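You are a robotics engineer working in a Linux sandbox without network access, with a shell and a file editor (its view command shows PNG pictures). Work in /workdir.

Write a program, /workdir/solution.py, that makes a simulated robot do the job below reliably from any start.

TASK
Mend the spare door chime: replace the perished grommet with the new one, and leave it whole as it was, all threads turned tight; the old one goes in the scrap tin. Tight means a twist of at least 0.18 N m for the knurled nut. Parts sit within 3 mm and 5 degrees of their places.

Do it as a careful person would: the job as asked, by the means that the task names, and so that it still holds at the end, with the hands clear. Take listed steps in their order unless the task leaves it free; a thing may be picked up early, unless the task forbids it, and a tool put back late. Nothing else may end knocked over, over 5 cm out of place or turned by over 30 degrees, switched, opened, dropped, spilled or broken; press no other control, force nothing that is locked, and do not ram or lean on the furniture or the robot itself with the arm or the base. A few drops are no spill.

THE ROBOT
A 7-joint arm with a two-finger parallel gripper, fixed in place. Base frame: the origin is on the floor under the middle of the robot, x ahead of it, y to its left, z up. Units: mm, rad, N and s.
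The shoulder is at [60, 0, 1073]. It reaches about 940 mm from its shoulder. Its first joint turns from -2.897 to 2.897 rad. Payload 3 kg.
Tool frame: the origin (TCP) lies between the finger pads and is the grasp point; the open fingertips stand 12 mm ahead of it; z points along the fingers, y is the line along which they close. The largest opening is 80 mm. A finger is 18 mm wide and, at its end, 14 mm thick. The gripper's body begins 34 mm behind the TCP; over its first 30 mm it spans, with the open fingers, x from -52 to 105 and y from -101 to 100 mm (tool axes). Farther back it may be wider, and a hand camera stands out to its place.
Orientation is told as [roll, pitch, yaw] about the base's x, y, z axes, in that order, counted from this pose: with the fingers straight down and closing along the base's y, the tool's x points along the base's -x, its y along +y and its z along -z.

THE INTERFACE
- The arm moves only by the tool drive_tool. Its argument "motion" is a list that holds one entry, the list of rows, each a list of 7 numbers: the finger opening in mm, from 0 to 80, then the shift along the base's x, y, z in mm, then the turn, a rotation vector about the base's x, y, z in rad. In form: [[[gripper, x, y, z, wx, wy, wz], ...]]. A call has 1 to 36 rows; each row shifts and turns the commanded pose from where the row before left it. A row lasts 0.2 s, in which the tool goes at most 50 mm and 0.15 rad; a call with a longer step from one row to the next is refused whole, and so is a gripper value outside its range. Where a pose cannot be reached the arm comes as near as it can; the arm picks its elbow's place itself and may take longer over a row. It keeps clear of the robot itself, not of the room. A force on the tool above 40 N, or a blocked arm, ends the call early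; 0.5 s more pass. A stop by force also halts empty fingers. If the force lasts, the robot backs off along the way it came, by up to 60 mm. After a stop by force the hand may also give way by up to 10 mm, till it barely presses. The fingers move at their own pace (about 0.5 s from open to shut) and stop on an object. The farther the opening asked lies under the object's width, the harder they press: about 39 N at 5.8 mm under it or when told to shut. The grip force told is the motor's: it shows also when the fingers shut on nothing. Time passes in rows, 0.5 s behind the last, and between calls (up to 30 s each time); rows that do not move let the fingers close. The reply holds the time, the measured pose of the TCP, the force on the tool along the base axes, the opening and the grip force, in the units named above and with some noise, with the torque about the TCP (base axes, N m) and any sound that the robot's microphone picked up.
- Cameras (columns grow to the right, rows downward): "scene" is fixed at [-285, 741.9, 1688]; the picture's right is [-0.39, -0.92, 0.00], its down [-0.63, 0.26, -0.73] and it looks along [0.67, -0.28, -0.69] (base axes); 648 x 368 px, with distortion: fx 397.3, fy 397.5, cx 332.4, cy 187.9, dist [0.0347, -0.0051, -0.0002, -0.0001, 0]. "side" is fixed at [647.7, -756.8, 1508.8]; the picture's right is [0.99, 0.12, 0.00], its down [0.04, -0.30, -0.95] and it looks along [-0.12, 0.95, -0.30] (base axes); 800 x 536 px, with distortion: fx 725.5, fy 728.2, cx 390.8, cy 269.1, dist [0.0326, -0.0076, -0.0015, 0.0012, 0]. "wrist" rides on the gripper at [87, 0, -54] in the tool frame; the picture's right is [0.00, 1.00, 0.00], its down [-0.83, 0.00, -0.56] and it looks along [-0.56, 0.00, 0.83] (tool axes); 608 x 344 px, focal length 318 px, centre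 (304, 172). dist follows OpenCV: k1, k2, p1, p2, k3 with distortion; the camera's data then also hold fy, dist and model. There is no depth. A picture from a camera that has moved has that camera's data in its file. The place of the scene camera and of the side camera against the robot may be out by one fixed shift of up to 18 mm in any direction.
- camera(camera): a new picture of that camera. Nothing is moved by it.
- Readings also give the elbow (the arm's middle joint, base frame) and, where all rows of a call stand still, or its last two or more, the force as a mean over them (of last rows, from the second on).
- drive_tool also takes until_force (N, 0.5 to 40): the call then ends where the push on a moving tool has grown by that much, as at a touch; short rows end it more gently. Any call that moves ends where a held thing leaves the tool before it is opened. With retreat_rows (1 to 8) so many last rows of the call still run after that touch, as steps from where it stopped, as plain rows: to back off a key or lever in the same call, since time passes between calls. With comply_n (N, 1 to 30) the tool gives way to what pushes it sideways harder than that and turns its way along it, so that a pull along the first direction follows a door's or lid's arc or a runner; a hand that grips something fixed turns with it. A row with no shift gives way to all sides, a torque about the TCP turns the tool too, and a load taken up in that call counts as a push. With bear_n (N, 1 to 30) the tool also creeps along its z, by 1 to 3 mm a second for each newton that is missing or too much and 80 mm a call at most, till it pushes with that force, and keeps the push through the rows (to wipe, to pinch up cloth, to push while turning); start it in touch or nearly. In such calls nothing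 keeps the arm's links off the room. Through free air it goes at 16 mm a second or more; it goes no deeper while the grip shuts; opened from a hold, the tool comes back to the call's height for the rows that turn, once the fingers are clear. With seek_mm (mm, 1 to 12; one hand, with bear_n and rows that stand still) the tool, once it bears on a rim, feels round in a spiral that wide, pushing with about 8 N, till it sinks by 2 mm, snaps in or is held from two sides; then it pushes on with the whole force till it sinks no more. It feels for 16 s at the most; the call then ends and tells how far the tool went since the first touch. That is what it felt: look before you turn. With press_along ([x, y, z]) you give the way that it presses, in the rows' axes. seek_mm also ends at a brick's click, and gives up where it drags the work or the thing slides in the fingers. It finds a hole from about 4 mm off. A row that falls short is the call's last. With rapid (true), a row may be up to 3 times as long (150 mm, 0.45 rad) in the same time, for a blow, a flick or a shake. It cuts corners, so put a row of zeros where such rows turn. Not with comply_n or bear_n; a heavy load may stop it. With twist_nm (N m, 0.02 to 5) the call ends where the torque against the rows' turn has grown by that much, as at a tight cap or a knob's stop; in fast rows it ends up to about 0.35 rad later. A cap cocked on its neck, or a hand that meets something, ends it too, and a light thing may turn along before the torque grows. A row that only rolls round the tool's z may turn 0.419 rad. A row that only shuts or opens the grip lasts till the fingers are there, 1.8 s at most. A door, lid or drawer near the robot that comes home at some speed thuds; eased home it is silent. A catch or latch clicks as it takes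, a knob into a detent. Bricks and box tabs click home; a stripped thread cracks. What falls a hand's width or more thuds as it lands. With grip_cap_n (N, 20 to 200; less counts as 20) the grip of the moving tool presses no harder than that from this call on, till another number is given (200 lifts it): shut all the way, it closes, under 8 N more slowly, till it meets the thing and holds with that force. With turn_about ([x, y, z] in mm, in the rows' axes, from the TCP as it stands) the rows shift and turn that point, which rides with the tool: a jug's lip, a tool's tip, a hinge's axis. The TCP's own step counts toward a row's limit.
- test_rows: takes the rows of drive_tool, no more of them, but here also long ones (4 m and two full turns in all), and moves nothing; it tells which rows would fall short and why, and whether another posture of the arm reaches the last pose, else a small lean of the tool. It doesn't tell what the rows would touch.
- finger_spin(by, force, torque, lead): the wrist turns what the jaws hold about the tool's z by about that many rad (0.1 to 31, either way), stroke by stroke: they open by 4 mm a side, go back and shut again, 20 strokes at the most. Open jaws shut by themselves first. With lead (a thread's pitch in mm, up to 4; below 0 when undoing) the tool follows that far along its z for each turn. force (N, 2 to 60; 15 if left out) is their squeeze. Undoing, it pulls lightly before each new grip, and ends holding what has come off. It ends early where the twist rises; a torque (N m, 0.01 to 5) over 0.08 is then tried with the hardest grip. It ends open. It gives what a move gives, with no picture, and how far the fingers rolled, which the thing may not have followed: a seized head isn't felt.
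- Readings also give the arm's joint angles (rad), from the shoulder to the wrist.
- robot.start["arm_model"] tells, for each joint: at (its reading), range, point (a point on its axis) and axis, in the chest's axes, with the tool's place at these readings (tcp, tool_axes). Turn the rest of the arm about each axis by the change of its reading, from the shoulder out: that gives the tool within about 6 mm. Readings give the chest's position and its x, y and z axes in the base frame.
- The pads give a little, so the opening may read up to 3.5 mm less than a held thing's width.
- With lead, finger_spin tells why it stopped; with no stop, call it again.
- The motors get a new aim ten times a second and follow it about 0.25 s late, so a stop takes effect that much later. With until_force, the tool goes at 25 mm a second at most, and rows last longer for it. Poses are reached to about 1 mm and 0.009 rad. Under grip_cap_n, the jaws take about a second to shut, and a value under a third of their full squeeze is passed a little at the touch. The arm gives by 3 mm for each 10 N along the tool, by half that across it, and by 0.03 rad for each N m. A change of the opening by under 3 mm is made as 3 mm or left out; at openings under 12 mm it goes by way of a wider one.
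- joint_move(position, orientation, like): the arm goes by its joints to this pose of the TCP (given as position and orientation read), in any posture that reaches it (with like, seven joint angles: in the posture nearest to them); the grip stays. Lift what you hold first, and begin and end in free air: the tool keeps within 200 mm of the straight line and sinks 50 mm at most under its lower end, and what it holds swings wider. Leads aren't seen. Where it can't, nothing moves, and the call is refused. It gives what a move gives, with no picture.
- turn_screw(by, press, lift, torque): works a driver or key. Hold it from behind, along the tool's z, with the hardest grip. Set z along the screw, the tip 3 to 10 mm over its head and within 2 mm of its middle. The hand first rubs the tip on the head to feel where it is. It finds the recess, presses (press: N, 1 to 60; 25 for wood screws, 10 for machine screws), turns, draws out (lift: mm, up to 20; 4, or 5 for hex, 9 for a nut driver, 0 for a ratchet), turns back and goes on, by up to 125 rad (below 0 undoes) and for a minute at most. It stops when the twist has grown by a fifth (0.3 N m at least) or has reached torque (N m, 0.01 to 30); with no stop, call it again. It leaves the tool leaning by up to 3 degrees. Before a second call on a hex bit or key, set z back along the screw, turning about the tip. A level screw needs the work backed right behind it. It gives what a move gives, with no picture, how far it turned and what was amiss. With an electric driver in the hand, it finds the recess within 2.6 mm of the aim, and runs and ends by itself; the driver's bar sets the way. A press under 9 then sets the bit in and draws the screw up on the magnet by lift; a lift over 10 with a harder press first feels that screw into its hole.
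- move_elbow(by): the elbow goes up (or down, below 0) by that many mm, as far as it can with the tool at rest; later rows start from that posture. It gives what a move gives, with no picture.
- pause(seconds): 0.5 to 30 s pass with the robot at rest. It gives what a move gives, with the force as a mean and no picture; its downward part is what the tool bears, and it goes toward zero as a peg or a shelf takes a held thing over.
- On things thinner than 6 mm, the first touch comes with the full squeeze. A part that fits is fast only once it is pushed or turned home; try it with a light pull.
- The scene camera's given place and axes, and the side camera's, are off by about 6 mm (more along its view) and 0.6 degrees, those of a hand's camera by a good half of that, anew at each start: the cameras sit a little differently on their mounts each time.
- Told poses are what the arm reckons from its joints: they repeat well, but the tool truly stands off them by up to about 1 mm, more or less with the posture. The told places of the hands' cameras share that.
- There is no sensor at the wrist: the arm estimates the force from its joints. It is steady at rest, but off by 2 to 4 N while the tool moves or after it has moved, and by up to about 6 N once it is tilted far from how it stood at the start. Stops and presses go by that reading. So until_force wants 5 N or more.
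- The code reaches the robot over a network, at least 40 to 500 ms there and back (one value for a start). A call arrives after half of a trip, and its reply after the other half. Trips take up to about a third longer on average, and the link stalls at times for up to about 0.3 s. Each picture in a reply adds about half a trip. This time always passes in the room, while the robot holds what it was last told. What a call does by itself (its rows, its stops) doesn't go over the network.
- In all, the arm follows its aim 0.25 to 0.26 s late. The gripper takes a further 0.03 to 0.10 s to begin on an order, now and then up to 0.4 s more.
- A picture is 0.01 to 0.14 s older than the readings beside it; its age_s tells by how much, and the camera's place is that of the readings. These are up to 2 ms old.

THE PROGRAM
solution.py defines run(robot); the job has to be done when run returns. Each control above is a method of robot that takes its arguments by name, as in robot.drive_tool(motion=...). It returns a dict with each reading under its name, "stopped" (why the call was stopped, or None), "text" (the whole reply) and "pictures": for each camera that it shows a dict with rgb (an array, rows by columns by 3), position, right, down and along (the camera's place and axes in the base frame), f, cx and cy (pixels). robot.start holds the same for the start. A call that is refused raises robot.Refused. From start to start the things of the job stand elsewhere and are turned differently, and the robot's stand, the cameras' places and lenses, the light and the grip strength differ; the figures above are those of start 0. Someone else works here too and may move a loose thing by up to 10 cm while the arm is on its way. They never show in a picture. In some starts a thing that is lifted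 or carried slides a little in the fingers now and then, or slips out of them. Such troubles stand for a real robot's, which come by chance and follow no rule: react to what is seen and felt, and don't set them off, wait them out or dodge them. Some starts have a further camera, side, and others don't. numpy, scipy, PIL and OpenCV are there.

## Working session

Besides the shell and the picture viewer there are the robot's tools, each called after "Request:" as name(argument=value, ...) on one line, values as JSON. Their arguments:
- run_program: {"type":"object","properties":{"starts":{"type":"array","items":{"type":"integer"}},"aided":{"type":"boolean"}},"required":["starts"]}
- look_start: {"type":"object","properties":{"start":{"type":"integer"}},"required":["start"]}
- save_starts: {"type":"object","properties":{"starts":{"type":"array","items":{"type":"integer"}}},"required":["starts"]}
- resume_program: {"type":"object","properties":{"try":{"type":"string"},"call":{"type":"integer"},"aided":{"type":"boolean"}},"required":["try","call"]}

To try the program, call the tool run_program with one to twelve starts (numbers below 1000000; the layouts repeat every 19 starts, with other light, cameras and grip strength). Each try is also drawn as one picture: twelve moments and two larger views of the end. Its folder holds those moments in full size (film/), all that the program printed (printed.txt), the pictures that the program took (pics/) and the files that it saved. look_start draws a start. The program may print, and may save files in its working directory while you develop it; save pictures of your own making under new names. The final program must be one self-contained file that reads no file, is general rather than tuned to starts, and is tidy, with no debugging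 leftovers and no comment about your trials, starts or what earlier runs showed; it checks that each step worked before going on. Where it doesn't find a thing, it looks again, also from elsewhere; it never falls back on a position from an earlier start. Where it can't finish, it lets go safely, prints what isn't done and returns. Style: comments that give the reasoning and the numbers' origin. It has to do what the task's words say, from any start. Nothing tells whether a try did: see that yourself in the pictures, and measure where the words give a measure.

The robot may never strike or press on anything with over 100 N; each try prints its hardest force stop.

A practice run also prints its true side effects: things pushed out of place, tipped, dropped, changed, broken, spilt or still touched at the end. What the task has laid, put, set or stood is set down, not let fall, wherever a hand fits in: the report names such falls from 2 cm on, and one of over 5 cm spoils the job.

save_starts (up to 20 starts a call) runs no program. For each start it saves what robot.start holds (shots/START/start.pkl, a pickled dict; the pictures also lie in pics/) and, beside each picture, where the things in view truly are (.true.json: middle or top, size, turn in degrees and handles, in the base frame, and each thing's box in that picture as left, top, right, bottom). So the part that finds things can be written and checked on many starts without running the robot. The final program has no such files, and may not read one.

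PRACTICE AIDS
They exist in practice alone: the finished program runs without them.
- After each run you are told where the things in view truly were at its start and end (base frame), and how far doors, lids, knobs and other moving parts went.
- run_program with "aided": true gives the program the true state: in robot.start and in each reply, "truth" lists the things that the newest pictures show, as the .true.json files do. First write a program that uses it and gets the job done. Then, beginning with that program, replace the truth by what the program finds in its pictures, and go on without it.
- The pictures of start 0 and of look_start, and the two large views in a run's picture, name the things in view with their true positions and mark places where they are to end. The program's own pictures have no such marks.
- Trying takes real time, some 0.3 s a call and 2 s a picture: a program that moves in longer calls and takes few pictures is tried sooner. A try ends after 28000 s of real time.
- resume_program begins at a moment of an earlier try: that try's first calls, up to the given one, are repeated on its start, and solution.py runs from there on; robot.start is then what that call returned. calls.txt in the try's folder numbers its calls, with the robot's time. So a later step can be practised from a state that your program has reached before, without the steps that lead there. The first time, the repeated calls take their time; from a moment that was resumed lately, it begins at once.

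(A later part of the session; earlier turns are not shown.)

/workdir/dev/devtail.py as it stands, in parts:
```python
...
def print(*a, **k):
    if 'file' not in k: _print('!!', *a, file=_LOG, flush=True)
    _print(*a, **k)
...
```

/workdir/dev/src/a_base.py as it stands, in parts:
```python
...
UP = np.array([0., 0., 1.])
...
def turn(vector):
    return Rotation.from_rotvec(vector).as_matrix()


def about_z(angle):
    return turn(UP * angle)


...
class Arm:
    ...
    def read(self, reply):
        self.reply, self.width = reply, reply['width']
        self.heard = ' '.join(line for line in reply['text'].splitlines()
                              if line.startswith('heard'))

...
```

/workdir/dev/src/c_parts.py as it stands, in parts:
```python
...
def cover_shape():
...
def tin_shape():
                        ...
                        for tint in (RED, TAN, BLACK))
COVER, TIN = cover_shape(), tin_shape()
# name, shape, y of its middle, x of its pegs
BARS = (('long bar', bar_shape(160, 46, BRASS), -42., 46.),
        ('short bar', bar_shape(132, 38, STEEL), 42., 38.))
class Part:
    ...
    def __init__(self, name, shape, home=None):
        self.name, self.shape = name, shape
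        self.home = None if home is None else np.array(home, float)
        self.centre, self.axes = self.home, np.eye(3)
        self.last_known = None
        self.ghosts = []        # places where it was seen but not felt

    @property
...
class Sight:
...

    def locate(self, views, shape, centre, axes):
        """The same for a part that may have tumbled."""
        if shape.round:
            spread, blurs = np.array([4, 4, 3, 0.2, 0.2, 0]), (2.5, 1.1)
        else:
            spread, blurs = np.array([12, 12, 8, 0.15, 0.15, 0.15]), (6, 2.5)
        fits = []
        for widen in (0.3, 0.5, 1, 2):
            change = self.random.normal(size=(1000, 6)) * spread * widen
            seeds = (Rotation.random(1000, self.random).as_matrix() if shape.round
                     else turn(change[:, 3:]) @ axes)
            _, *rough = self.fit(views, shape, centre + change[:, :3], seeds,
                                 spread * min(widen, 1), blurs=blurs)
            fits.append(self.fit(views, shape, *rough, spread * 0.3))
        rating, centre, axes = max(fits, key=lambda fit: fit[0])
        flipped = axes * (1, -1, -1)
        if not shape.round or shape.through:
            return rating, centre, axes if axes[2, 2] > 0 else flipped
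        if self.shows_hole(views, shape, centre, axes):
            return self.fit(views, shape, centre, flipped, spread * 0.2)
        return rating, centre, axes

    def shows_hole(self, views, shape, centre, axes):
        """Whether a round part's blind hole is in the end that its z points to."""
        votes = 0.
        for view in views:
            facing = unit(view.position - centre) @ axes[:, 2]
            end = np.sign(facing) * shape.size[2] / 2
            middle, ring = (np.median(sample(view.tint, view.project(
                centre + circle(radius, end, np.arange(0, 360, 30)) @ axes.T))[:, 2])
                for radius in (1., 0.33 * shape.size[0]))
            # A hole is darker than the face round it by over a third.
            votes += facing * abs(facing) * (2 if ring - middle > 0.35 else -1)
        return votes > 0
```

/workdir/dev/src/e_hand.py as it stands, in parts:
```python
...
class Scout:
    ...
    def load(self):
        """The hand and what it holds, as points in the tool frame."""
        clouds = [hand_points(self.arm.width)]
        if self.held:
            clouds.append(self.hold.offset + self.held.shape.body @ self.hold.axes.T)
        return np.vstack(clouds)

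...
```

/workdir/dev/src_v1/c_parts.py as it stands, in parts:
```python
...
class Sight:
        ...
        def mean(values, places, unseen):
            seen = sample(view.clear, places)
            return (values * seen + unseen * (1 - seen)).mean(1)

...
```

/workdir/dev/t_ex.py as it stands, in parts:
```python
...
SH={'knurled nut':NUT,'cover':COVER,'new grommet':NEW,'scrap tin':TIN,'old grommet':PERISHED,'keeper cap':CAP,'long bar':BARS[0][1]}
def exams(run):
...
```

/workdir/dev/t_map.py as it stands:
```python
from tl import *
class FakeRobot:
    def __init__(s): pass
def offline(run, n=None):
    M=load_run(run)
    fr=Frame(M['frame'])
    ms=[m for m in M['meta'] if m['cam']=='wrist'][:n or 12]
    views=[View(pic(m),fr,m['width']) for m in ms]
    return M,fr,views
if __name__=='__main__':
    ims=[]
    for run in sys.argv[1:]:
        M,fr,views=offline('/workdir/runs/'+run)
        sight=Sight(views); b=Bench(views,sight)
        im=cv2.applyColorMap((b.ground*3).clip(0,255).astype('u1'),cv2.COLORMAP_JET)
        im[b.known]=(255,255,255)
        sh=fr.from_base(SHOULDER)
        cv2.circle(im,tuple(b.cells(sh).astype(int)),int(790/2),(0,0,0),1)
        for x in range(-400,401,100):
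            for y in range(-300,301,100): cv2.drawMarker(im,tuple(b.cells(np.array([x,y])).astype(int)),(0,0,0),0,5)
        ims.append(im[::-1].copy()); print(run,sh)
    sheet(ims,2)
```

```bash
cd /workdir/dev; cat src/f_job.py
```

```text
# ------------------------------------------------------------------- the job

class Job(Worker):
    """The repair. Each step can be begun again from whatever state it left."""

    BENCH = 900.        # rough height of the bench top; it is measured later
    TIGHT = 0.27        # N m: the 0.18 asked, and the reading's error
    LOOSE = 5.5         # the nut comes off its thread this far above its seat
    ATTEMPTS = 10       # at each step

    def __init__(self, robot):
        super().__init__(robot)
        self.nut = Part('knurled nut', NUT, (0, 0, RIB_TOP + 7.5))
        self.cover = Part('cover', COVER, (0, 0, 45))
        self.new, self.tin = Part('new grommet', NEW), Part('scrap tin', TIN)
        self.old = self.bar = None
        self.caps, self.views, self.rests = [], [], {}
        # For each bar: itself, the grommets under it and the caps over it.
        self.stacks = [
            (Part(name, shape, (0, y, 36)),
             [Part('old grommet', SOUND, (x, y, 27.5)) for x in (-peg, peg)],
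             [Part('keeper cap', CAP, (x, y, 45.5)) for x in (-peg, peg)])
            for name, shape, y, peg in BARS]

    def steps(self):
        return [
            ('find the chime', self.survey),
            ('find places for the cover and the bar', self.make_room),
            ('undo the nut', self.undo_nut),
            ('lift the cover off', lambda: self.remove(self.cover)),
            ('find the perished grommet', self.find_perished),
            ('pull the first keeper cap off', lambda: self.pull_cap(self.caps[0])),
            ('pull the second keeper cap off', lambda: self.pull_cap(self.caps[1])),
            ('lift the tone bar off', lambda: self.remove(self.bar)),
            ('put the old grommet in the tin', self.scrap_old),
            ('fit the new grommet', self.fit_grommet),
            ('put the tone bar back', self.fit_bar),
            ('press the first keeper cap on', lambda: self.fit_cap(self.caps[0])),
            ('press the second keeper cap on', lambda: self.fit_cap(self.caps[1])),
            ('put the cover back', self.fit_cover),
            ('screw the nut on tight', self.fit_nut)]

    # -- getting to know the place

    def sight_chime(self):
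        """Find the chime in a fixed camera and confirm it with the hand's."""
        arm = self.arm
        for camera in ('scene', 'side', 'scene'):
            if camera not in self.robot.start['pictures']:
                continue
            picture = self.robot.camera(camera=camera)['pictures'][camera]
            _, frame = match_chime(View(picture, BASE), (0, 0), 1000, 5.,
                                   np.radians(np.arange(-180, 180, 7.5)), self.BENCH)
            arm.set_frame(frame)
            for view in self.look_round([((0, -40, 30), 90, 0.15, 340)]):
                headings = frame.heading + np.radians(np.arange(-8, 9, 2))
                _, frame = max((match_chime(
                    view.moved_to(BASE), frame.origin, 280, 2.5, headings,
                    self.BENCH + rise) for rise in range(-30, 31, 15)),
                    key=lambda match: match[0])
                frame, share = fit_frame([view], frame, [0] * 6 + [5, 5, 10, 0.03])
                if share > 0.6:
                    arm.set_frame(frame)
                    return view
        raise Trouble('the chime is nowhere to be seen')

    def survey(self):
        """Measure the chime's place and the hand camera's mount together."""
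        # Views with the hand turned and tilted tell the two apart.
        close = [((0, -25, 55), yaw, tilt, 195) for yaw, tilt in (
            (0, 0.6), (0, 0.), (90, 0.), (180, 0.6), (180, 0.))]
        stations = [*self.ROUND[:2], *close[:3], *self.ROUND[2:], *close[3:]]
        views = [self.sight_chime(), *self.look_round(stations)]
        frame, share = fit_frame(views, self.arm.frame,
                                 [0.008] * 3 + [5] * 6 + [0.02])
        if share < 0.8 or len(views) < 7:
            raise Trouble('the views of the chime do not agree')
        self.arm.set_frame(frame)
        self.views = [view.moved_to(frame) for view in views]
        self.sight = Sight(self.views)
        self.bench = Bench(self.views, self.sight)
        self.bench.parts = [self.tin, self.new, self.nut, self.cover] + [
            part for bar, grommets, caps in self.stacks
            for part in (bar, *grommets, *caps)]

    def cover_place(self):
        """The middle and yaw at which the cover best stands on the bench."""
        bench = self.bench
        heights = bench.heights(self.new)
        room = bench.room(heights) * (heights == 0)
        places = np.dstack([bench.places, heights])[::2][room[::2] > 60]
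        options = []
        for yaw in (0., -np.pi / 2):
            foot = grid(grown(SHELL, -4), 0, 12.) @ about_z(yaw).T
            gaps = bench.under(room, places[:, None] + foot).min(1) - 4
            for place, gap in zip(places[gaps > -2], gaps[gaps > -2]):
                cost = (apart(place, (0, 0)) + 15 * max(6 - gap, 0)
                        + 3 * max(apart(place, self.arm.shoulder) - 700, 0))
                options.append((cost, place + UP * 30, yaw))
        if not options:
            raise Trouble('there is no free place for the cover')
        return min(options, key=lambda option: option[0])[1:]

    def make_room(self):
        """Choose where the cover and the bar will rest, and keep that free."""
        centre, yaw = self.cover_place()
        bars = [bar for bar, _, _ in self.stacks]
        self.rests = {bar: [(ON_RESTS + (x, 0, 0), 0.) for x in (0, -12, 12, -24, 24)]
                      for bar in bars}
        self.rests[self.cover] = [(centre, yaw), (centre, yaw + np.pi)]
        self.kept_free = {bar: ON_RESTS + corners((-90, 90, -30, 30)) for bar in bars}
        self.kept_free[self.cover] = centre + corners(SHELL) @ about_z(yaw).T

    def find_perished(self):
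        """The perished grommet is tan; the sound ones are black."""
        grommets = [(grommet, stack) for stack in self.stacks for grommet in stack[1]]
        flank = np.vstack([circle(13, z, np.arange(-115, -64, 10)) for z in (-3, -1, 1)])
        tan = np.zeros(len(grommets))
        stations = [((x, 0, 30), 90, tilt, 220) for tilt in (-0.1, 0.1) for x in (-40, 40)]
        for count, view in enumerate(self.look_round(stations), 1):
            for index, (grommet, _) in enumerate(grommets):
                pixels = view.project(grommet.centre + flank)
                tan[index] += (sample(self.sight.like(view, TAN), pixels).mean()
                               - sample(self.sight.like(view, BLACK), pixels).mean())
            second, first = np.sort(tan)[-2:] / count
            if count > 1 and first > 0.2 and second < 0:
                self.old, (self.bar, _, self.caps) = grommets[tan.argmax()]
                self.old.shape, self.new.home = PERISHED, self.old.home
                return
        raise Trouble('no one grommet looks perished')

    # -- keeping order

    def recover(self):
        """Empty the hand, and find whatever is lost."""
        if self.held:
            self.put_aside()
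        for part in self.bench.parts if self.bench else ():
            if part.centre is None:
                self.search(part, self.views)
        self.views = []     # things may be moved: old pictures are no use later

    def put_aside(self, goal=None):
        part = self.held
        if part.shape.round:
            return self.park()
        goal = goal or next((goal for goal in self.rests[part] if self.can_visit(
            self.hold.level_pose(*goal))), None)
        if not (goal and self.lay(goal[0], self.hold.level_pose(*goal))):
            raise Trouble(f'the {part.name} cannot be laid down')

    def clear(self, *areas, but=None):
        """Move the small parts away that lie in or beside the given areas."""
        bench = self.bench
        taken = cv2.dilate(np.any([bench.footprint(area) for area in areas],
                                  axis=0).astype('f4'), disc(10))
        for part in self.lying_about():
            if part is not but and bench.under(taken, part.centre):
                self.take(part)
                self.park()
                self.recover()

    def lying_about(self):
        return [part for part in self.bench.parts
                if part.shape.round and not part.is_home(self.LOOSE + 3)]

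    def make_ready(self, part):
        """Regrip a part till it stands so that it can be taken to its place."""
        for _ in range(6):
            if part.lean < 0.05 and (part.shape.round or self.choose_grasp(
                    part, [(part.home, 0.)])):
                return
            self.put_aside(self.take(part, self.rests.get(part, ())))
            self.recover()
        raise Trouble(f'the {part.name} does not come to lie right')

    # -- taking apart

    def go_to_nut(self, rise, yaw=FACING):
        """Open fingers round the nut, where it stands `rise` mm over its seat."""
        arm = self.arm
        pose = Pose(self.nut.home + UP * (6.5 + rise), yaw)
        arm.follow([arm.unwound(pose)], step=10.)

    def spin_nut(self, angle, force, rise):
        """Turn the nut on its 1 mm thread; True if it has come off in the hand."""
        arm = self.arm
        self.go_to_nut(rise)
        arm.read(self.robot.finger_spin(by=angle, lead=np.sign(angle), force=force))
        arm.resync()
        if abs(arm.width - NUT.grip_width) < 2:
            return True
        arm.set_fingers(NUT.opening)
        return False

    def undo_nut(self):
        arm, nut = self.arm, self.nut
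        if not nut.is_home(self.LOOSE + 3):
            return
        self.reach_for(nut)
        rise, off = nut.centre[2] - nut.home[2], False
        for _ in range(8):
            if off or rise >= self.LOOSE - 1:
                if not off:
                    self.go_to_nut(self.LOOSE)
                nut.centre = at_height(nut.centre, arm.position[2] - 6.5)
                self.close_on(nut)
                if not arm.feel_to(arm.position[2] + 12, force=10.):
                    self.park()
                    return
                self.held = None
                arm.set_fingers(NUT.opening)
            # Two turns at a time, as the hand creeps upwards while it spins.
            off = self.spin_nut(-12.6, 25 if rise else 45, rise)
            rise = min(rise + 2, self.LOOSE)
        raise Trouble('the nut does not come off its stud')

    def remove(self, part):
        """Lift the cover or the bar off and lay it on its resting place."""
        # Somebody may have put a small part there.
        for small in self.lying_about():
            for view in self.look_at(small.centre, FACING, 0.2, 160):
                self.expect(small, view)
        self.clear(corners(FLANGE), self.kept_free[part])
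        self.put_aside(self.take(part, self.rests[part]))

    def pull_cap(self, cap):
        if cap.is_home(5):
            self.clear(corners(FLANGE))
            self.take(cap)
            self.park()

    def in_tin(self, part):
        place = (part.centre - self.tin.centre) @ self.tin.axes
        return (abs(place) < (44, 32, 12)).all()

    def lay_in_tin(self):
        """Set the held grommet down in the tin, upright if the reach allows."""
        tin = self.tin
        for view in self.look_at(tin.centre, FACING, 0., 160):
            self.expect(tin, view)
        for slack, x in product((0., 0.25, 0.45), (0, -10, 10)):
            # The tin's floor lies 4 mm above the bench.
            centre = at_height(tin.centre + tin.axes[:, 0] * x, 4 + 5)
            pose = self.round_pose(centre, slack)
            if pose:
                return self.lay(centre, pose)
        return False

    def scrap_old(self):
        old, tin = self.old, self.tin
        if not self.in_tin(old):
            self.clear(corners(FLANGE), but=old)
            self.take(old)
            if not self.lay_in_tin():
                tin.lose()
                raise Trouble('the hand does not get into the tin')
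            self.recover()
        for view in self.look_at(tin.centre, FACING, 0.3, 200):
            self.expect(tin, view)
            self.expect(old, view)
        if not self.in_tin(old):
            raise Trouble('the old grommet lies beside the tin')

    # -- putting together

    def lower_home(self, meets, proud):
        """Lower the held part over its peg or stud, and let go of it.

        It meets that `meets` mm above its seat, and is to stay `proud` mm up.
        """
        arm, part = self.arm, self.held

        def pose(rise):
            centre = part.home + UP * rise
            if part.shape.round:
                return self.hold.pose(centre, FACING, self.hold.tilt)
            return self.hold.level_pose(centre, 0.)

        def left():
            return arm.position[2] - pose(proud).position[2]

        self.go(pose(meets + 14))
        if self.has_slid():
            if abs(self.hold.tilt - arm.aim.tilt) > 0.1:
                raise Trouble(f'the {part.name} has turned in the fingers')
            arm.follow([arm.unwound(pose(meets + 14))], step=5.)
        # Short moves on the way down steer out the joints' friction.
        for rise in (10, 7.5, 5, 3):
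            goal = pose(meets + rise).position
            if arm.feel_to(goal[2], aside=0.6 * (goal - arm.position)[:2]):
                break
        else:
            arm.feel_to(pose(proud - 7).position[2])
        if left() > 2.5:
            self.has_slid()
        if left() > 2.5:
            # Rubber takes some 10 N to slide down its peg.
            arm.drive([[0.] * 7] * 2, bear_n=15 if part is self.new else 8, seek_mm=4)
            arm.resync()
            arm.feel_to(pose(proud - 7).position[2], force=8.)
        # A few mm may be left because the part has slid in the fingers.
        if left() > (meets - proud) * 0.6:
            raise Trouble(f'the {part.name} does not go down to its place')
        self.let_go(part.home[2] + proud)

    def check_home(self, part):
        if not self.examine(part, part.home, np.eye(3)):
            part.lose()
        if not part.is_home():
            raise Trouble(f'the {part.name} does not sit in its place')

    def bring_home(self, part, meets, proud=0.):
        if not part.is_home(proud + 2.5):
            self.clear(corners(FLANGE), but=part)
            self.make_ready(part)
            self.take(part, () if part.shape.round else [(part.home, 0.)])
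            self.lower_home(meets, proud)

    def fit_grommet(self):
        self.bring_home(self.new, PEG_TOP - self.new.home[2] + 5)
        self.check_home(self.new)

    def fit_bar(self):
        self.bring_home(self.bar, PEG_TOP - self.bar.home[2] + 3)
        self.check_home(self.bar)

    def fit_cap(self, cap):
        arm = self.arm
        self.bring_home(cap, PEG_TOP - cap.home[2] + 6.5, 2.)
        # Pressed with the shut fingertips, it cannot slide in the grip.
        pressed = Pose(cap.home + UP * (7.8 + TIPS), FACING)
        self.go(pressed.raised(12))
        arm.set_fingers(0.)
        arm.shift(-UP * 4, step=2.)
        idle = arm.force[2]
        arm.feel_to(pressed.position[2] - 4)
        for _ in range(24):
            # It takes up to 25 N, and the reading may be 4 N out.
            if 'snap' in arm.heard or arm.force[2] - idle > 30:
                break
            arm.shift(-UP, give=25.)
        self.check_home(cap)

    def fit_cover(self):
        # The stud first meets the underside of its top, 58 mm over its rim.
        self.bring_home(self.cover, STUD_TOP - 55)
        self.check_home(self.cover)

    def wring_nut(self, yaw):
        """One stroke with the hardest grip; True if the nut was tight."""
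        arm = self.arm
        # The joints' friction is part of the torque reading. After a first
        # small turn the same way, it no longer adds to the reading's rise.
        for swing in (0.06, 0.):
            self.go_to_nut(0., yaw + swing)
        arm.set_fingers(0.)
        tight = not arm.drive([[0.] * 6 + [-0.03]] * 12, twist_nm=self.TIGHT)
        arm.resync()
        # Going on till the pads slide over the knurls gives all the hand has.
        arm.follow([Pose(arm.position, arm.aim.yaw - 0.8)])
        arm.set_fingers(NUT.opening)
        return tight

    def fit_nut(self):
        arm, nut = self.arm, self.nut
        self.bring_home(nut, STUD_TOP - RIB_TOP, self.LOOSE)
        arm.set_fingers(NUT.opening)
        if apart(arm.position, nut.home) > 5:
            self.go(Pose(nut.home + UP * 30, FACING))
        for rise in np.arange(nut.centre[2] - nut.home[2], 0.8, -2):
            self.spin_nut(12.6, 15, rise)
        nut.centre = nut.home
        strokes = []
        for count in range(12):
            strokes.append(self.wring_nut(FACING + 0.8 - 0.07 * (count % 4)))
            if sum(strokes[-3:]) >= 2:
                self.check_home(nut)
                return
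        nut.lose()
        raise Trouble('the nut does not get tight')

    # -- the whole

    def attempt(self, task, step):
        for _ in range(self.ATTEMPTS):
            try:
                self.recover()
                step()
                return True
            except Slipped:
                print(f'{task}: the {self.held.name} slipped out of the fingers')
                self.note_slip()
            except (Trouble, self.robot.Refused) as trouble:
                print(f'{task}: {trouble}')
        return False

    def withdraw(self):
        """Set down what may still be held, and take the hand clear."""
        arm = self.arm
        if self.held:
            arm.held_width = None
            arm.feel_to(5.)
            arm.set_fingers(self.held.shape.opening)
        arm.feel_to(max(arm.position[2], 200), force=15., step=5.)

    def work(self):
        steps = self.steps()
        while steps and self.attempt(*steps[0]):
            del steps[0]
        self.withdraw()
        print('Not done: ' + '; '.join(task for task, _ in steps) if steps
              else 'The chime is mended.')


def run(robot):
    Job(robot).work()
```

```bash
cd /workdir/dev; cat src/a_base.py src/d_bench.py
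```

```text
"""Mend the door chime: swap its perished grommet for the new one.

The chime is taken apart from the top (nut, cover, two keeper caps, tone bar,
old grommet) and built up again in the reverse order, as its sheet shows.

All places are in the work frame unless said otherwise: the origin is on the
bench top under the chime's stud, x runs along the chime to the right, y away
from the robot and z up. Units are mm, rad and N.
"""
from functools import cached_property
from itertools import chain, islice, product
from typing import NamedTuple

import cv2
import numpy as np
from scipy import ndimage
from scipy.spatial.transform import Rotation

UP = np.array([0., 0., 1.])
FINGERS_DOWN = np.diag([-1., 1., -1.])
FACING = np.pi / 2       # hand yaw with its camera on the robot's side
SHOULDER = np.array([60., 0., 1073.])       # base frame
TIPS = 12.               # the fingertips stand this far ahead of the TCP
LENS = np.array([87., 0., -54.])            # hand camera, tool frame


class Trouble(Exception):
    """A step did not work; the text says what was seen or felt."""


class Slipped(Trouble):
    """The held part is no longer between the fingers."""


def turn(vector):
    return Rotation.from_rotvec(vector).as_matrix()


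def about_z(angle):
    return turn(UP * angle)


def attitude(yaw, tilt=0., roll=0.):
    """Tool axes. Tilt > 0 raises the camera; roll lowers one finger."""
    return Rotation.from_euler('ZXY', (yaw, roll, tilt)).as_matrix() @ FINGERS_DOWN


def unit(vectors):
    size = np.linalg.norm(vectors, axis=-1, keepdims=True)
    return vectors / np.maximum(size, 1e-9)


def wrap(angle, period=2 * np.pi):
    return (angle + period / 2) % period - period / 2


def at_height(point, z):
    return np.array([point[0], point[1], z], float)


def apart(a, b):
    """Distance between two places, seen from above."""
    return float(np.hypot(a[0] - b[0], a[1] - b[1]))


class Pose(NamedTuple):
    """Where the tool is and how it stands."""
    position: np.ndarray
    yaw: float
    tilt: float = 0.
    roll: float = 0.

    @property
    def axes(self):
        return attitude(*self[1:])

    @property
    def values(self):
        return np.array([*self.position, *self[1:]])

    def moved(self, by):
        return self._replace(position=self.position + by)

    def raised(self, height):
        """Moved up along the pads, so that they pass what is between them."""
        return self.moved(-height * attitude(self.yaw, 0., self.roll)[:, 2])

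    def steps_to(self, end, count):
        """Evenly spaced poses, with this one and the last."""
        return [Pose(values[:3], *values[3:])
                for values in np.linspace(self.values, end.values, count + 1)]


class Frame:
    """The work frame in the base frame, and the hand camera's mount error."""

    def __init__(self, values):
        self.values = np.array(values, float)
        self.mount_turn, self.mount_shift = self.values[:3], self.values[3:6]
        self.origin, self.heading = self.values[6:9], self.values[9]
        self.axes = about_z(self.heading)

    def from_base(self, point):
        return (point - self.origin) @ self.axes

    def to_base(self, point):
        return self.axes @ point + self.origin


BASE = Frame(np.zeros(10))


class Arm:
    """Straight-line moves; `aim` is the pose that was last commanded."""

    ROW_TURN = 0.12      # of the 0.15 rad that a row may turn
    # Joint 7 reads about (bearing from the shoulder - yaw) and runs from
    # -3.65 to 2.08, so the yaw stays within 2.86 of (bearing + 0.785).
    YAW_MIDDLE = 0.785

    def __init__(self, robot):
        self.robot, self.frame = robot, BASE
        self.held_width = None
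        self.read(robot.start)
        self.opening = min(self.width, 80.)
        self.resync()

    def read(self, reply):
        self.reply, self.width = reply, reply['width']
        self.heard = ' '.join(line for line in reply['text'].splitlines()
                              if line.startswith('heard'))

    @property
    def position(self):
        return self.frame.from_base(np.array(self.reply['position']))

    @property
    def axes(self):
        told = Rotation.from_euler('xyz', self.reply['orientation'])
        return self.frame.axes.T @ told.as_matrix() @ FINGERS_DOWN

    @property
    def force(self):
        return np.array(self.reply['ft_force']) @ self.frame.axes

    @property
    def shoulder(self):
        return self.frame.from_base(SHOULDER)

    def bearing(self, point):
        return np.arctan2(*(point - self.shoulder)[1::-1])

    def resync(self):
        """Take the measured pose as the commanded one."""
        yaw, roll, tilt = Rotation.from_matrix(
            self.axes @ FINGERS_DOWN).as_euler('ZXY')
        by_joint = self.bearing(self.position) - self.reply['joint angles'][6]
        self.aim = Pose(self.position, by_joint + wrap(yaw - by_joint), tilt, roll)

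    def set_frame(self, frame):
        old, self.frame = self.frame, frame
        self.aim = self.unwound(self.aim._replace(
            position=frame.from_base(old.to_base(self.aim.position)),
            yaw=self.aim.yaw + old.heading - frame.heading))

    def unwound(self, pose):
        """The same pose, its yaw wound so as to lie between joint 7's stops."""
        middle = self.bearing(pose.position) + self.YAW_MIDDLE
        return pose._replace(yaw=middle + wrap(pose.yaw - middle))

    def rows(self, poses, step, row_turn=ROW_TURN):
        """Rows from the commanded pose through the given ones."""
        rows, frame = [], self.frame
        here, axes = frame.to_base(self.aim.position), frame.axes @ self.aim.axes
        for start, end in zip([self.aim, *poses], poses):
            change = end.values - start.values
            count = max(1, np.linalg.norm(change[:3]) / step,
                        np.linalg.norm(change[3:]) / row_turn)
            for pose in start.steps_to(end, int(np.ceil(count)))[1:]:
                # Each row makes up for the rounding of the one before it.
                shift = (frame.to_base(pose.position) - here).round(1)
                spin = Rotation.from_matrix(
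                    frame.axes @ pose.axes @ axes.T).as_rotvec().round(3)
                rows.append([float(x) for x in (self.opening, *shift, *spin)])
                here, axes = here + shift, turn(spin) @ axes
        return rows

    def can_reach(self, poses):
        rows = self.rows(poses, 250., 0.5)[:36]
        return 'would fall short' not in self.robot.test_rows(motion=[rows])

    def drive(self, rows, **options):
        """Run rows; False if they were stopped."""
        for first in range(0, len(rows), 36):
            self.read(self.robot.drive_tool(motion=[rows[first:first + 36]],
                                            **options))
            if self.held_width and self.width < self.held_width - 8:
                self.held_width = None
                self.resync()
                raise Slipped
            if self.reply['stopped']:
                return False
        return True

    def follow(self, poses, step=45., give=6.):
        """Go through poses; `give` is how far short the tool may end."""
        if self.drive(self.rows(poses, step)):
            self.aim = poses[-1]
            if np.linalg.norm(self.position - self.aim.position) < give:
                return
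        self.resync()
        raise Trouble(self.reply['stopped'] or 'the arm fell short of a pose')

    def shift(self, by, **options):
        self.follow([self.aim.moved(by)], **options)

    def feel_to(self, z, force=6., step=2., aside=(0., 0.)):
        """Sink or rise to height z; True if something resisted on the way."""
        start = self.aim.position
        way = np.array([*aside, z - start[2]])
        rows = self.rows([self.aim.moved(way)], step)
        stopped = not self.drive(rows, until_force=force)
        if stopped:
            way = way * ((self.position - start) @ way) / max(way @ way, 1e-9)
        self.aim = self.aim.moved(way)
        return stopped

    def rest(self, rows=2, **options):
        self.drive([[float(self.opening)] + [0.] * 6] * rows, **options)

    def set_fingers(self, opening, gently=False):
        self.opening, self.held_width = opening, None
        self.rest(4 if gently else 2, grip_cap_n=20 if gently else 200)

    def look(self):
        # A picture may be 0.14 s old, and the arm creeps just after a move.
        self.rest(1)
        picture = self.robot.camera(camera='wrist')['pictures']['wrist']
        return View(picture, self.frame, self.width)


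# ----------------------------------------------------------------- the bench

def spot(x, y, half):
    return x - half, x + half, y - half, y + half


# Underside of the hand above its fingers (body, box, camera, wrist), in the
# tool frame; each lies some 2 mm higher in truth.
HAND = np.vstack([grid(field, z, 7.) for field, z in (
    ((-20, 20, -101, 101), -33), ((-33, 33, -101, 101), -50),
    ((-52, -25, -18, 18), -45), ((25, 60, -18, 18), -45),
    ((60, 105, -28, 28), -35), ((-55, 55, -55, 55), -100))])

# The bar is laid on the two rests on the board, far enough to the left that
# the fingers come down between them.
RESTS, RESTS_TOP = [(x - 5, x + 5, -157, -109) for x in (-69, 0)], 24.
ON_RESTS = np.array([-35., -133., RESTS_TOP + 3])
PEG_TOP = 50.
FIXTURES = (
    [(BOARD, BOARD_TOP), (LABEL, BOARD_TOP + 0.1), (FLANGE, FLANGE_TOP),
     ((-88, 88, -63, 63), PLATE_TOP), (spot(73, -124, 3), 24.),     # a pin
     ((-33, 33, -10, 10), 45.), (spot(0, 0, 3), STUD_TOP)]          # coils
    + [(rest, RESTS_TOP) for rest in RESTS]
    + [(spot(x, 0, 3), 52.) for x in (-22, 22)]                     # plungers
    + [(spot(x, 0, 4), 26.) for x in (-50, 50)]                     # terminals
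    + [(spot(x, y, 5), BOARD_TOP + 1) for x in (-114, 114) for y in (-151, 73)]
    + [(spot(x, y, 2.5), PEG_TOP) for _, _, y, peg in BARS for x in (-peg, peg)])


def hand_points(opening):
    fingers = [ndimage.zoom(finger.reshape(3, 2, 2, 3), (3, 2, 2, 1), order=1)
               for finger in finger_points(opening)]
    return np.vstack([HAND, np.reshape(fingers, (-1, 3))])


def disc(radius):
    return cv2.getStructuringElement(cv2.MORPH_ELLIPSE, (2 * radius + 1,) * 2)


class Bench:
    """A height map of the bench top and of all that stands on it."""

    CELL, CORNER, SHAPE = 2., np.array([-480., -340.]), (320, 480)
    CLUTTER = 72.       # the most that is assumed of what is not wood

    def __init__(self, views, sight):
        self.parts = []
        rows, columns = np.indices(self.SHAPE)
        self.places = np.dstack([columns, rows]) * self.CELL + self.CORNER
        # A ray that ends on wood (or on the grommet or the tin, which are
        # mapped as parts) has passed through empty space.
        bare = [view.clear * cv2.medianBlur(np.max(
            [sight.like(view, tint) for tint in (WOOD, RED, GREEN)], axis=0), 5)
            for view in views]
        self.ground = np.zeros(self.SHAPE, np.float32)
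        for z in np.arange(0., self.CLUTTER, 6.):
            level = np.dstack([self.places, 0 * rows + z])
            empty = np.max([sample(mask, view.project(level))
                            for mask, view in zip(bare, views)], axis=0) > 0.3
            # Tools lie on the bench: what is free up to 24 mm is free above.
            self.ground[~empty & ((z < 25) | (self.ground > 0))] = z + 6
        # Specks go, and so does a rim of 2 mm that blur and shadow have added.
        self.ground = cv2.dilate(cv2.erode(self.ground, disc(3)), disc(2))
        # Before the first row that is mostly wood, the bench has ended.
        beside = abs(self.places[0, :, 0]) < 200
        front = ((self.ground[:, beside] == 0).mean(1) > 0.6).argmax()
        self.ground[:front + 14] = 0
        board = self.footprint(corners(grown(BOARD, 12)))
        self.ground[board] = 0
        self.known = (self.ground == 0) & (rows >= front)
        for field, top in FIXTURES:
            self.paint(self.ground, corners(field, top))

    def cells(self, points):
        return (points[..., :2] - self.CORNER) / self.CELL

    def footprint(self, cloud):
        mask = np.zeros(self.SHAPE, np.uint8)
        hull = cv2.convexHull(self.cells(cloud).round().astype(np.int32))
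        return cv2.fillConvexPoly(mask, hull, 1) > 0

    def paint(self, heights, cloud):
        np.maximum(heights, self.footprint(cloud) * cloud[:, 2].max(),
                   out=heights, casting='unsafe')

    def heights(self, without=None, margin=0.):
        heights = self.ground.copy()
        for part in self.parts:
            if part is not without and part.centre is not None:
                for solid in part.shape.solids:
                    self.paint(heights, part.centre + solid @ part.axes.T)
        return cv2.dilate(heights, disc(int(margin / self.CELL)))

    def under(self, heights, points):
        return sample(heights, self.cells(points))

    def clearance(self, heights, cloud, poses):
        """Least height over the map of a tool-frame cloud, at each pose."""
        clouds = (pose.position + cloud @ pose.axes.T for pose in poses)
        return np.array([(points[:, 2] - self.under(heights, points)).min()
                         for points in clouds])

    def in_sight(self, heights, camera, target):
        line = target + np.outer(np.arange(10., 130., 4.), unit(camera - target))
        return (line[:, 2] > self.under(heights, line) - 2).all()

    def room(self, heights, kept_free=()):
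        """How far each cell is from any step, any clutter and the edge."""
        flat = cv2.morphologyEx(heights, cv2.MORPH_GRADIENT, disc(1)) == 0
        flat &= self.known & (heights <= BOARD_TOP)
        for cloud in kept_free:
            flat &= ~self.footprint(cloud)
        return ndimage.distance_transform_edt(flat).astype('f4') * self.CELL
```

```bash
cd /workdir/dev; cat devtail.py inject.py build.sh ev.sh t_ex.py t_ex2.py tl.py; ls /workdir/runs | tail -30
```

```text
# ======================= DEV ONLY =======================
import pickle as _pk, time as _time, traceback as _tb
_LOG = open('log.txt', 'w')
_META = []
_DEV = dict(truth=None, n=0, job=None)
def log(*a):
    print(*[np.round(x, 2) if isinstance(x, (np.ndarray, float)) else x for x in a], file=_LOG, flush=True)
class _Proxy:
    def __init__(s, r):
        s._r = r; s.start = r.start; s.Refused = r.Refused
    def __getattr__(s, name):
        f = getattr(s._r, name)
        def call(**k):
            rep = f(**k); _DEV['n'] += 1
            job = _DEV['job']
            if name == 'camera':
                _DEV['truth'] = rep.get('truth')
                if job is not None:
                    pic = {a: b for a, b in rep['pictures'][k['camera']].items() if a != 'rgb'}
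                    _META.append(dict(n=_DEV['n'], cam=k['camera'], pic=pic, truth=rep.get('truth'), width=job.arm.width, frame=job.arm.frame.values.copy(), tcp=job.arm.position, axes=job.arm.axes))
                log('#', _DEV['n'], 'camera', k['camera'])
            elif name == 'test_rows':
                if 'would fall short' in rep: log('#', _DEV['n'], 'test', rep['text'][:150].replace('\n', ' '))
            else:
                p = np.array(rep['position'])
                if job is not None: p = job.arm.frame.from_base(p)
                extra = {a: b for a, b in k.items() if a != 'motion'}
                odd = [l for l in rep['text'].splitlines() if l.split(':')[0] not in ('clock','position','orientation','ft_force','mean force','wrist_torque','width','finger_force','joint angles','elbow','chest position','chest axes') and not l.startswith('joints allow')]
                log('#', _DEV['n'], name[:6], len(k['motion'][0]) if 'motion' in k else '', 't', rep['clock'], np.round(p, 1), 'F', rep['ft_force'], 'Tz', rep['wrist_torque'][2], 'w', rep['width'], extra or '', ' | '.join(odd)[:260])
            return rep
        return call
_init = Job.__init__
def _init2(s, robot):
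    _init(s, robot); _DEV['job'] = s
Job.__init__ = _init2
def _truths(job, kinds=None):
    out = []
    for t in _DEV['truth'] or []:
        if 'centre' in t: out.append((t['name'], job.arm.frame.from_base(np.array(t['centre'])), t.get('tilt'), round(float(np.degrees(wrap(np.radians(t.get('yaw', 0)) - job.arm.frame.heading))))))
    return out
_NAMES = {'knurled nut': 'knurled nut', 'cover': 'chime cover', 'new grommet': 'new grommet', 'scrap tin': 'scrap tin', 'old grommet': 'perished grommet', 'keeper cap': 'keeper cap', 'long bar': 'long tone bar', 'short bar': 'short tone bar'}
def _true(job, part, near):
    c = [t for t in _truths(job) if t[0] == _NAMES[part.name]]
    if not c or near is None: return 'true ' + str([(np.round(t[1]).tolist(), t[2]) for t in c])
    t = min(c, key=lambda t: np.linalg.norm(t[1] - near))
    return f'true-est {np.round(t[1] - near, 1)} tilt {t[2]} yaw {t[3]}'
def _wrapm(cls, name, after=None, before=None):
    f = getattr(cls, name)
    def g(s, *a, **k):
        if before: before(s, *a, **k)
        r = f(s, *a, **k)
        if after: after(s, r, *a, **k)
        return r
    setattr(cls, name, g)
_FITS = []
_wrapm(Sight, 'fit', lambda s, r, *a, **k: (_DEV.__setitem__('fit', r), _FITS.append(r), _FITS.__delitem__(slice(0, -4))))
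_wrapm(Sight, 'locate', lambda s, r, *a, **k: _DEV.__setitem__('loc', r))
_wrapm(Scout, 'still_there', lambda s, r, part, view, *a: log('  still', part.name, r, 'rating', float(_DEV['fit'][0]), _DEV['fit'][1], _true(s, part, _DEV['fit'][1])))
def _ex(s, r, part, c, a):
    f = _DEV.get('loc')
    if f: log('  examine', part.name, r, 'rating', float(f[0]), f[1], 'lean', round(float(np.degrees(np.arccos(min(1, abs(f[2][2, 2])))))), round(float(np.degrees(part.lean))), 'yaw', round(float(np.degrees(part.yaw))), _true(s, part, f[1]))
    _META[-1].update(examined=(part.name, c, a, r, f))
_wrapm(Scout, 'examine', _ex, lambda s, *a: _DEV.__setitem__('loc', None))
_wrapm(Scout, 'spot_in', lambda s, r, view, part: log('  spot', part.name, [(round(float(x[0]), 2), np.round(x[1]).tolist()) for x in r[:3]]))
def _tool_true(s):
    near = s.arm.position
    c = [t for t in _truths(s) if t[0] == _NAMES[s.held.name]]
    if not c: return 'no truth'
    t = min(c, key=lambda t: np.linalg.norm(t[1] - near))
    return f'TRUE {np.round((t[1] - near) @ s.arm.axes, 1)} tilt {t[2]} yaw {t[3]} (hand yaw {np.degrees(s.arm.aim.yaw):.0f} tilt {np.degrees(s.arm.aim.tilt):.0f} w {s.arm.width})'
def _hf(s, f):
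    h = Hold(f[1], f[2], s.arm.position, s.arm.axes); return f'{f[0]:.2f} {np.round(h.offset, 1)} {np.degrees(h.tilt):.1f}'
_wrapm(Worker, 'has_slid', lambda s, r, *a, **k: (log('  hold', s.held.name, 'SLID' if r else '', 'still', _hf(s, _FITS[-2]), 'moved', _hf(s, _FITS[-1]), _tool_true(s)), _META[-1].update(held=s.held.name, offset=s.hold.offset.copy(), hold_axes=s.hold.axes.copy())))
np.set_printoptions(suppress=True)
_wrapm(Job, 'wring_nut', lambda s, r, y: log('  twist', r, s.arm.reply['finger_force']))
_wrapm(Scout, 'go', None, lambda s, p: log('  go', p.position, *[round(float(np.degrees(x))) for x in p[1:]]))
_wrapm(Worker, 'drag', None, lambda s, p: log('  DRAG', p.name))
_wrapm(Arm, 'follow', lambda s, r, *a, **k: log('#     miss', s.position - s.aim.position, Rotation.from_matrix(s.axes @ s.aim.axes.T).as_rotvec() * 100))
def _att(s, task, step):
    log('==', task, 'call', _DEV['n'], 'cpu', round(_time.process_time())); _DEV['task'] = task
_wrapm(Job, 'attempt', None, _att)
_print = print
def print(*a, **k):
    if 'file' not in k: _print('!!', *a, file=_LOG, flush=True)
    _print(*a, **k)
_run = run
def run(robot):
    try:
        _run(_Proxy(robot))
    except Exception:
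        print(_tb.format_exc()[-1200:])
    finally:
        j = _DEV['job']
        _pk.dump(dict(meta=_META, frame=j.arm.frame.values if j else None), open('meta.pkl', 'wb'))

# ---- DEV: drops on purpose
_INJ = dict(done=set(), armed=False, rng=None)
_INJ_P = {'keeper cap': .7, 'knurled nut': .7, 'long bar': .9, 'cover': .5, 'new grommet': .5, 'old grommet': .5}
_travel = Scout.travel
def _travel2(s, route):
    if _INJ['rng'] is None: _INJ['rng'] = np.random.default_rng(int(s.robot.start['pictures']['scene']['rgb'].astype(int).sum()) + _INJ_SEED)
    key = _DEV.get('task'), s.held and s.held.name
    if s.held and key not in _INJ['done'] and apart(route[0].position, route[-1].position) > 30:
        _INJ['done'].add(key)
        if _INJ['rng'].random() < _INJ_P[s.held.name]:
            arm = s.arm
            arm.follow(route[:1], step=20.)
            rows = arm.rows(route[1:-1], 20.)
            k = int(_INJ['rng'].integers(0, max(1, len(rows) - 1)))
            rows = rows[:k + 2]
            for r in rows[k:]: r[0] = arm.width + 10
            rows += [[arm.width + 10] + [0.] * 6] + [[0.] * 7] * 4
            log('  INJECT', s.held.name, k, 'from', route[0].position, 'to', route[-1].position)
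            rep = s.robot.drive_tool(motion=[rows[-36:]]); arm.read(rep); arm.resync()
            if arm.width > 3: arm.read(s.robot.drive_tool(motion=[[[0.] * 7] * 4]))
            if arm.width < arm.held_width - 8:
                arm.held_width = None
                raise Slipped
    _travel(s, route)
Scout.travel = _travel2
_INJ_SEED = 0
#!/bin/sh
cd /workdir/dev
if [ "$1" = final ]; then cat src/*.py > ../solution.py; else cat src/*.py devtail.py $1 > ../solution.py; fi
python3 -m py_compile ../solution.py && wc -l ../solution.py
#!/bin/sh
# ev.sh run from to [n]: events only, at most n lines
sed -n "/$2/,/$3/p" /workdir/runs/$1/log.txt | grep -v '^#' | ( [ -n "$GO" ] && cat || grep -v '^  go' ) | sed -e 's/  */ /g; s/rating //; s/true-est/err/; s/\[ /[/g; s/\(\.[0-9]\)[0-9]* /\1 /3g' | cut -c1-${W:-140} | head -${4:-40}
# all close examinations of a run: (name, views, guess, truth)
from t_ds import *
NAMES={'knurled nut':'knurled nut','cover':'chime cover','new grommet':'new grommet','scrap tin':'scrap tin','old grommet':'perished grommet','keeper cap':'keeper cap','long bar':'long tone bar'}
SH={'knurled nut':NUT,'cover':COVER,'new grommet':NEW,'scrap tin':TIN,'old grommet':PERISHED,'keeper cap':CAP,'long bar':BARS[0][1]}
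def exams(run):
    M,fr,views=offline('/workdir/runs/'+run); sight=Sight(views); ms=M['meta']; out=[]
    for i,m in enumerate(ms):
        if 'examined' not in m or m['examined'][4] is None: continue
        name,c,a,ok,f=m['examined']
        grp=[m]
        for k in (1,2):
            p=ms[i-k]
            if 'examined' in p or 'held' in p or p['cam']!='wrist': break
            v=View(pic(p),fr,p['width'])
            if abs(np.linalg.norm(v.position-c)-150-SH[name].size[0]*.4)>12: break
            grp.insert(0,p)
        T=[true_pose(fr,t) for p in grp for t in p['truth'] or [] if t['name']==NAMES[name]]
        t=min(T,key=lambda t:np.linalg.norm(t[0]-c)) if T else None
        out.append(dict(run=run,i=i,n=m['n'],name=name,views=[View(pic(p),fr,p['width']) for p in grp],guess=(c,a),fit=f,true=t,sight=sight,next=View(pic(ms[i+1]),fr,ms[i+1]['width']) if i+1<len(ms) else None))
    return out
def raw(v,c,half,size):
    q=v.project(c).clip(0,(607,343))
    return cv2.resize(cv2.getRectSubPix(v.picture['rgb'][:,:,::-1].copy(),(2*half,2*half),(float(q[0]),float(q[1]))),(size,size),interpolation=cv2.INTER_CUBIC)
if __name__=='__main__':
    ims=[]
    e=[e for e in exams('025_start12') if e['name']=='old grommet'][1]
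    ims+=[raw(v,e['true'][0],70,250) for v in e['views']+[e['next']]]
    for e in [e for e in exams('025_start11') if e['name']=='keeper cap' and e['true'][2]>80][2:7:4]:
        ims+=[raw(v,e['true'][0],32,250) for v in e['views']+[e['next']]]
    sheet(ims,4)
from t_ex import *
import sys
only=sys.argv[1].split(','); 
for run in sum([sorted(os.path.basename(d) for d in glob.glob(f'/workdir/runs/{a}_*')) for a in sys.argv[2:]],[]):
    last=None
    for e in exams(run):
        if not any(o in e['name'] for o in only) or e['true'] is None: continue
        t=e['true']
        if last is not None and np.allclose(last,t[0],atol=.5) and np.linalg.norm(e['guess'][0]-t[0])<5: continue
        last=t[0] if np.linalg.norm(e['guess'][0]-t[0])<5 else None
        r,c,A=e['sight'].locate(e['views'],SH[e['name']],*e['guess'])
        print(run[9:],e['n'],e['name'][-7:],len(e['views']),'old %.2f new %.2f'%(e['fit'][0],r),'err',(t[0]-c).round(1),'lean',round(np.degrees(np.arccos(A[2,2]))),'true',t[2])
from rl import *
import time
np.set_printoptions(suppress=True,linewidth=200,precision=2)
exec(''.join(open(f).read() for f in sorted(glob.glob('/workdir/dev/src/*.py'))))
def draw(im,v,shape,c,R,col=(0,255,0),s=1):
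    if shape.round:
        t=v.position-c; up=R[:,2]*np.sign(t@R[:,2]); side=unit(np.cross(up,t)); R=np.stack([np.cross(side,up),side,up],1)
    for x in v.project(c+shape.points@R.T): cv2.circle(im,tuple(((x+.5)*s*16-8).round().astype(int).clip(-99999,99999)),16,col,-1,shift=4)
def crop(v,shape,c,R,half=70,s=2):
    im=cv2.resize(v.picture['rgb'][:,:,::-1],None,fx=s,fy=s,interpolation=cv2.INTER_CUBIC); draw(im,v,shape,c,R,s=s)
    q=v.project(c).clip(0,(607,343))*s
    return cv2.getRectSubPix(im,(2*half*s,2*half*s),(float(q[0]),float(q[1])))
def sheet(ims,cols,f='/tmp/a.png'):
    ims=list(ims)
    while len(ims)%cols: ims.append(ims[0]*0)
    cv2.imwrite(f,np.vstack([np.hstack(ims[i:i+cols]) for i in range(0,len(ims),cols)]))
016_start0
017_start0
017_start1
018_start1
019_start1
020_start1
021_start0
021_start11
021_start12
021_start16
021_start2
021_start7
022_start12
023_start10
023_start13
023_start14
023_start15
023_start16
023_start17
023_start3
023_start4
023_start5
023_start6
023_start8
023_start9
024_start14
025_start11
025_start12
025_start2
025_start7
```

```bash
cd /workdir/dev; cp -r src src_v2; python3 - <<'EOF'
import re
def sub(f, a, b):
    s = open(f).read()
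    assert s.count(a) == 1, (f, a[:60], s.count(a))
    open(f, 'w').write(s.replace(a, b))
def between(f, a, b, new):
    s = open(f).read()
    i = s.index(a); j = s.index(b, i)
    open(f, 'w').write(s[:i] + new + s[j:])

c = 'src/c_parts.py'
between(c, '    def locate(self', '    def shows_hole', '''    def locate(self, views, shape, centre, axes):
        """The same for a part that may have tumbled."""
        count, random = 1000, self.random
        # How it may lie: poses to begin with, the turns that are left free, and
        # a start in the rating for the ways in which things mostly lie.
        if shape.round:
            spread, blurs = np.array([4, 4, 3, 0.2, 0.2, 0.2]), (2.5, 1.1)
            headings = turn(np.outer(random.uniform(-np.pi, np.pi, count), UP))
            stances = [(headings, 0 * UP, 0.025), (headings @ ON_SIDE, UP, 0.01),
                       (Rotation.random(count, random).as_matrix(), np.ones(3), 0.)]
        else:
            spread, blurs = np.array([12, 12, 8, 0.15, 0.15, 0.15]), (6, 2.5)
            level = about_z(np.arctan2(axes[1, 0], axes[0, 0]))
            stances = [(level, UP, 0.015), (axes, np.ones(3), 0.)]
        fits = []
        for (seeds, free, start), widen in product(stances, (0.3, 0.8, 2)):
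            moves = spread * (1, 1, 1, *free)
            change = random.normal(size=(count, 6)) * moves * widen
            _, *rough = self.fit(views, shape, centre + change[:, :3],
                                 turn(change[:, 3:]) @ seeds, moves * min(widen, 1),
                                 blurs=blurs)
            fit = self.fit(views, shape, *rough, moves * 0.3)
            fits.append((fit[0] + start, fit))
        rating, centre, axes = max(fits, key=lambda entry: entry[0])[1]
        if shape.round and not shape.through:
            flip = self.shows_hole(views, shape, centre, axes)
        else:
            flip = axes[2, 2] < 0
        return rating, centre, axes * (1, -1, -1) if flip else axes

''')
sub(c, '''        self.ghosts = []        # places where it was seen but not felt
''', '''        self.misses = []        # tool poses at which it has not been got hold of
''')
sub(c, '''COVER, TIN = cover_shape(), tin_shape()
''', '''COVER, TIN = cover_shape(), tin_shape()
ON_SIDE = turn([0, np.pi / 2, 0])
''')
EOF
cat > t_ex3.py <<'EOF'
from t_ex import *
import sys, pickle
out=[]
for run in sum([sorted(os.path.basename(d) for d in glob.glob(f'/workdir/runs/{a}_*')) for a in sys.argv[2:]],[]):
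    seen=[]
    try: E=exams(run)
    except Exception as x: print(run,x); continue
    for e in E:
        t=e['true']
        key=np.r_[e['guess'][0], t[0] if t else (0,0,0)]
        if any(np.allclose(key,k,atol=2) for k in seen): continue
        seen.append(key)
        t0=time.process_time()
        r,c,A=e['sight'].locate(e['views'],SH[e['name']],*e['guess'])
        out.append((run,e['n'],e['name'],len(e['views']),r,c,A,t,e['guess'][0],time.process_time()-t0))
pickle.dump(out,open(sys.argv[1],'wb'))
EOF
cat t_ds.py | head -30; (time python3 t_ex3.py /tmp/e25.pkl 025 024) 2>&1 | tail -5
```

```text
# dataset of (view, true centre, true axes) per kind from aided runs
from tl import *
from t_map import offline
def true_pose(fr,t):
    return fr.from_base(np.array(t['centre'])), wrap(np.radians(t.get('yaw',0))-fr.heading), t.get('tilt',0)
def dataset(runs,name,maxd=260,every=1):
    out=[]
    for run in runs:
        M,fr,views=offline('/workdir/runs/'+run); sight=Sight(views)
        # the frame's offset against the truth, from things fixed in the chime
        offs=[]
        for m in M['meta']:
            for t in m['truth'] or []:
                if t['name'] in('grommet','short tone bar'):
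                    c=fr.from_base(np.array(t['centre'])); 
                    nom=np.array([0,42,36.]) if t['name']!='grommet' else np.array([np.sign(c[0])*(46 if c[1]<0 else 38),42*np.sign(c[1]),27.5])
                    offs.append(tuple((c-nom).round(2)))
        off=np.mean(list(set(offs)),0) if offs else np.zeros(3)
        k=0
        for m in M['meta'][1:]:
            if m['cam']!='wrist' or 'held' in m: continue
            v=None
            for t in m['truth'] or []:
                if t['name']!=name: continue
                c,yaw,tilt=true_pose(fr,t); c=c-off*(1,1,0)
                v=v or View(pic(m),fr,m['width'])
                d=np.linalg.norm(c-v.position); q=v.project(c)
                if d<maxd and 150<q[0]<458 and 40<q[1]<330 and sample(v.clear,q[None])[0]>.9:
                    k+=1
                    if k%every==0: out.append(dict(view=v,sight=sight,c=c,yaw=yaw,tilt=tilt,d=d,run=run,n=m['n']))

real	5m57.856s
user	5m57.141s
sys	0m1.271s
```

```bash
cd /workdir/dev; cat > t_ex4.py <<'EOF'
import pickle, sys, numpy as np
np.set_printoptions(suppress=True,precision=1,linewidth=200)
out=sum([pickle.load(open(f,'rb')) for f in sys.argv[1:]],[])
print(len(out),'cpu',np.mean([o[-1] for o in out]))
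for name in sorted({o[2] for o in out}):
    good=[];bad=[];odd=[]
    for run,n,nm,nv,r,c,A,t,g,_ in out:
        if nm!=name: continue
        lean=np.degrees(np.arccos(np.clip(A[2,2],-1,1)))
        if t is not None and np.linalg.norm(t[0]-c)<4:
            good.append(r)
            tt=t[2]
            if name in('long bar','new grommet','old grommet'): tt=min(tt,180-tt)
            if abs(lean-tt)>8 or np.linalg.norm(t[0]-c)>2: odd.append(f'{run[1:3]}/{run[9:]}#{n} v{nv} r{r:.2f} lean {lean:.0f} true {t[2]} err {(t[0]-c).round(1)}')
        else:
            bad.append(r)
            if t is not None and np.linalg.norm(t[0]-g)<15: odd.append(f'MISS {run[1:3]}/{run[9:]}#{n} v{nv} r{r:.2f} lean {lean:.0f} true {t[2]} err {(t[0]-c).round(1)} guess-err {(t[0]-g).round(0)}')
    print(name,'good',(np.sort(good)*100).round().astype(int),'bad',(np.sort(bad)*100).round().astype(int))
    for o in odd[:8]: print('   ',o)
EOF
python3 t_ex4.py /tmp/e25.pkl
```

```text
71 cpu 4.992195603633802
cover good [81 81 83 84 84 88] bad []
keeper cap good [58 68 69 72 73 73 73 73 73 74 75 75 75 75 76 78 78 79 79 79 79] bad [63]
    25/7#596 v3 r0.68 lean 0 true 0 err [-0.1  0.3 -2.3]
    25/7#631 v3 r0.76 lean 23 true 0 err [-0.6  0.5 -3.9]
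knurled nut good [64 65 68 68 70 73] bad []
long bar good [55 61 62 64 64 64 64 65 65 66 67 68 68] bad [63 64]
new grommet good [71 73 73 80 80 80 82 83 84 85 85 85] bad [14 80]
old grommet good [49 58 59 71] bad []
scrap tin good [59 61 61 63] bad []
```

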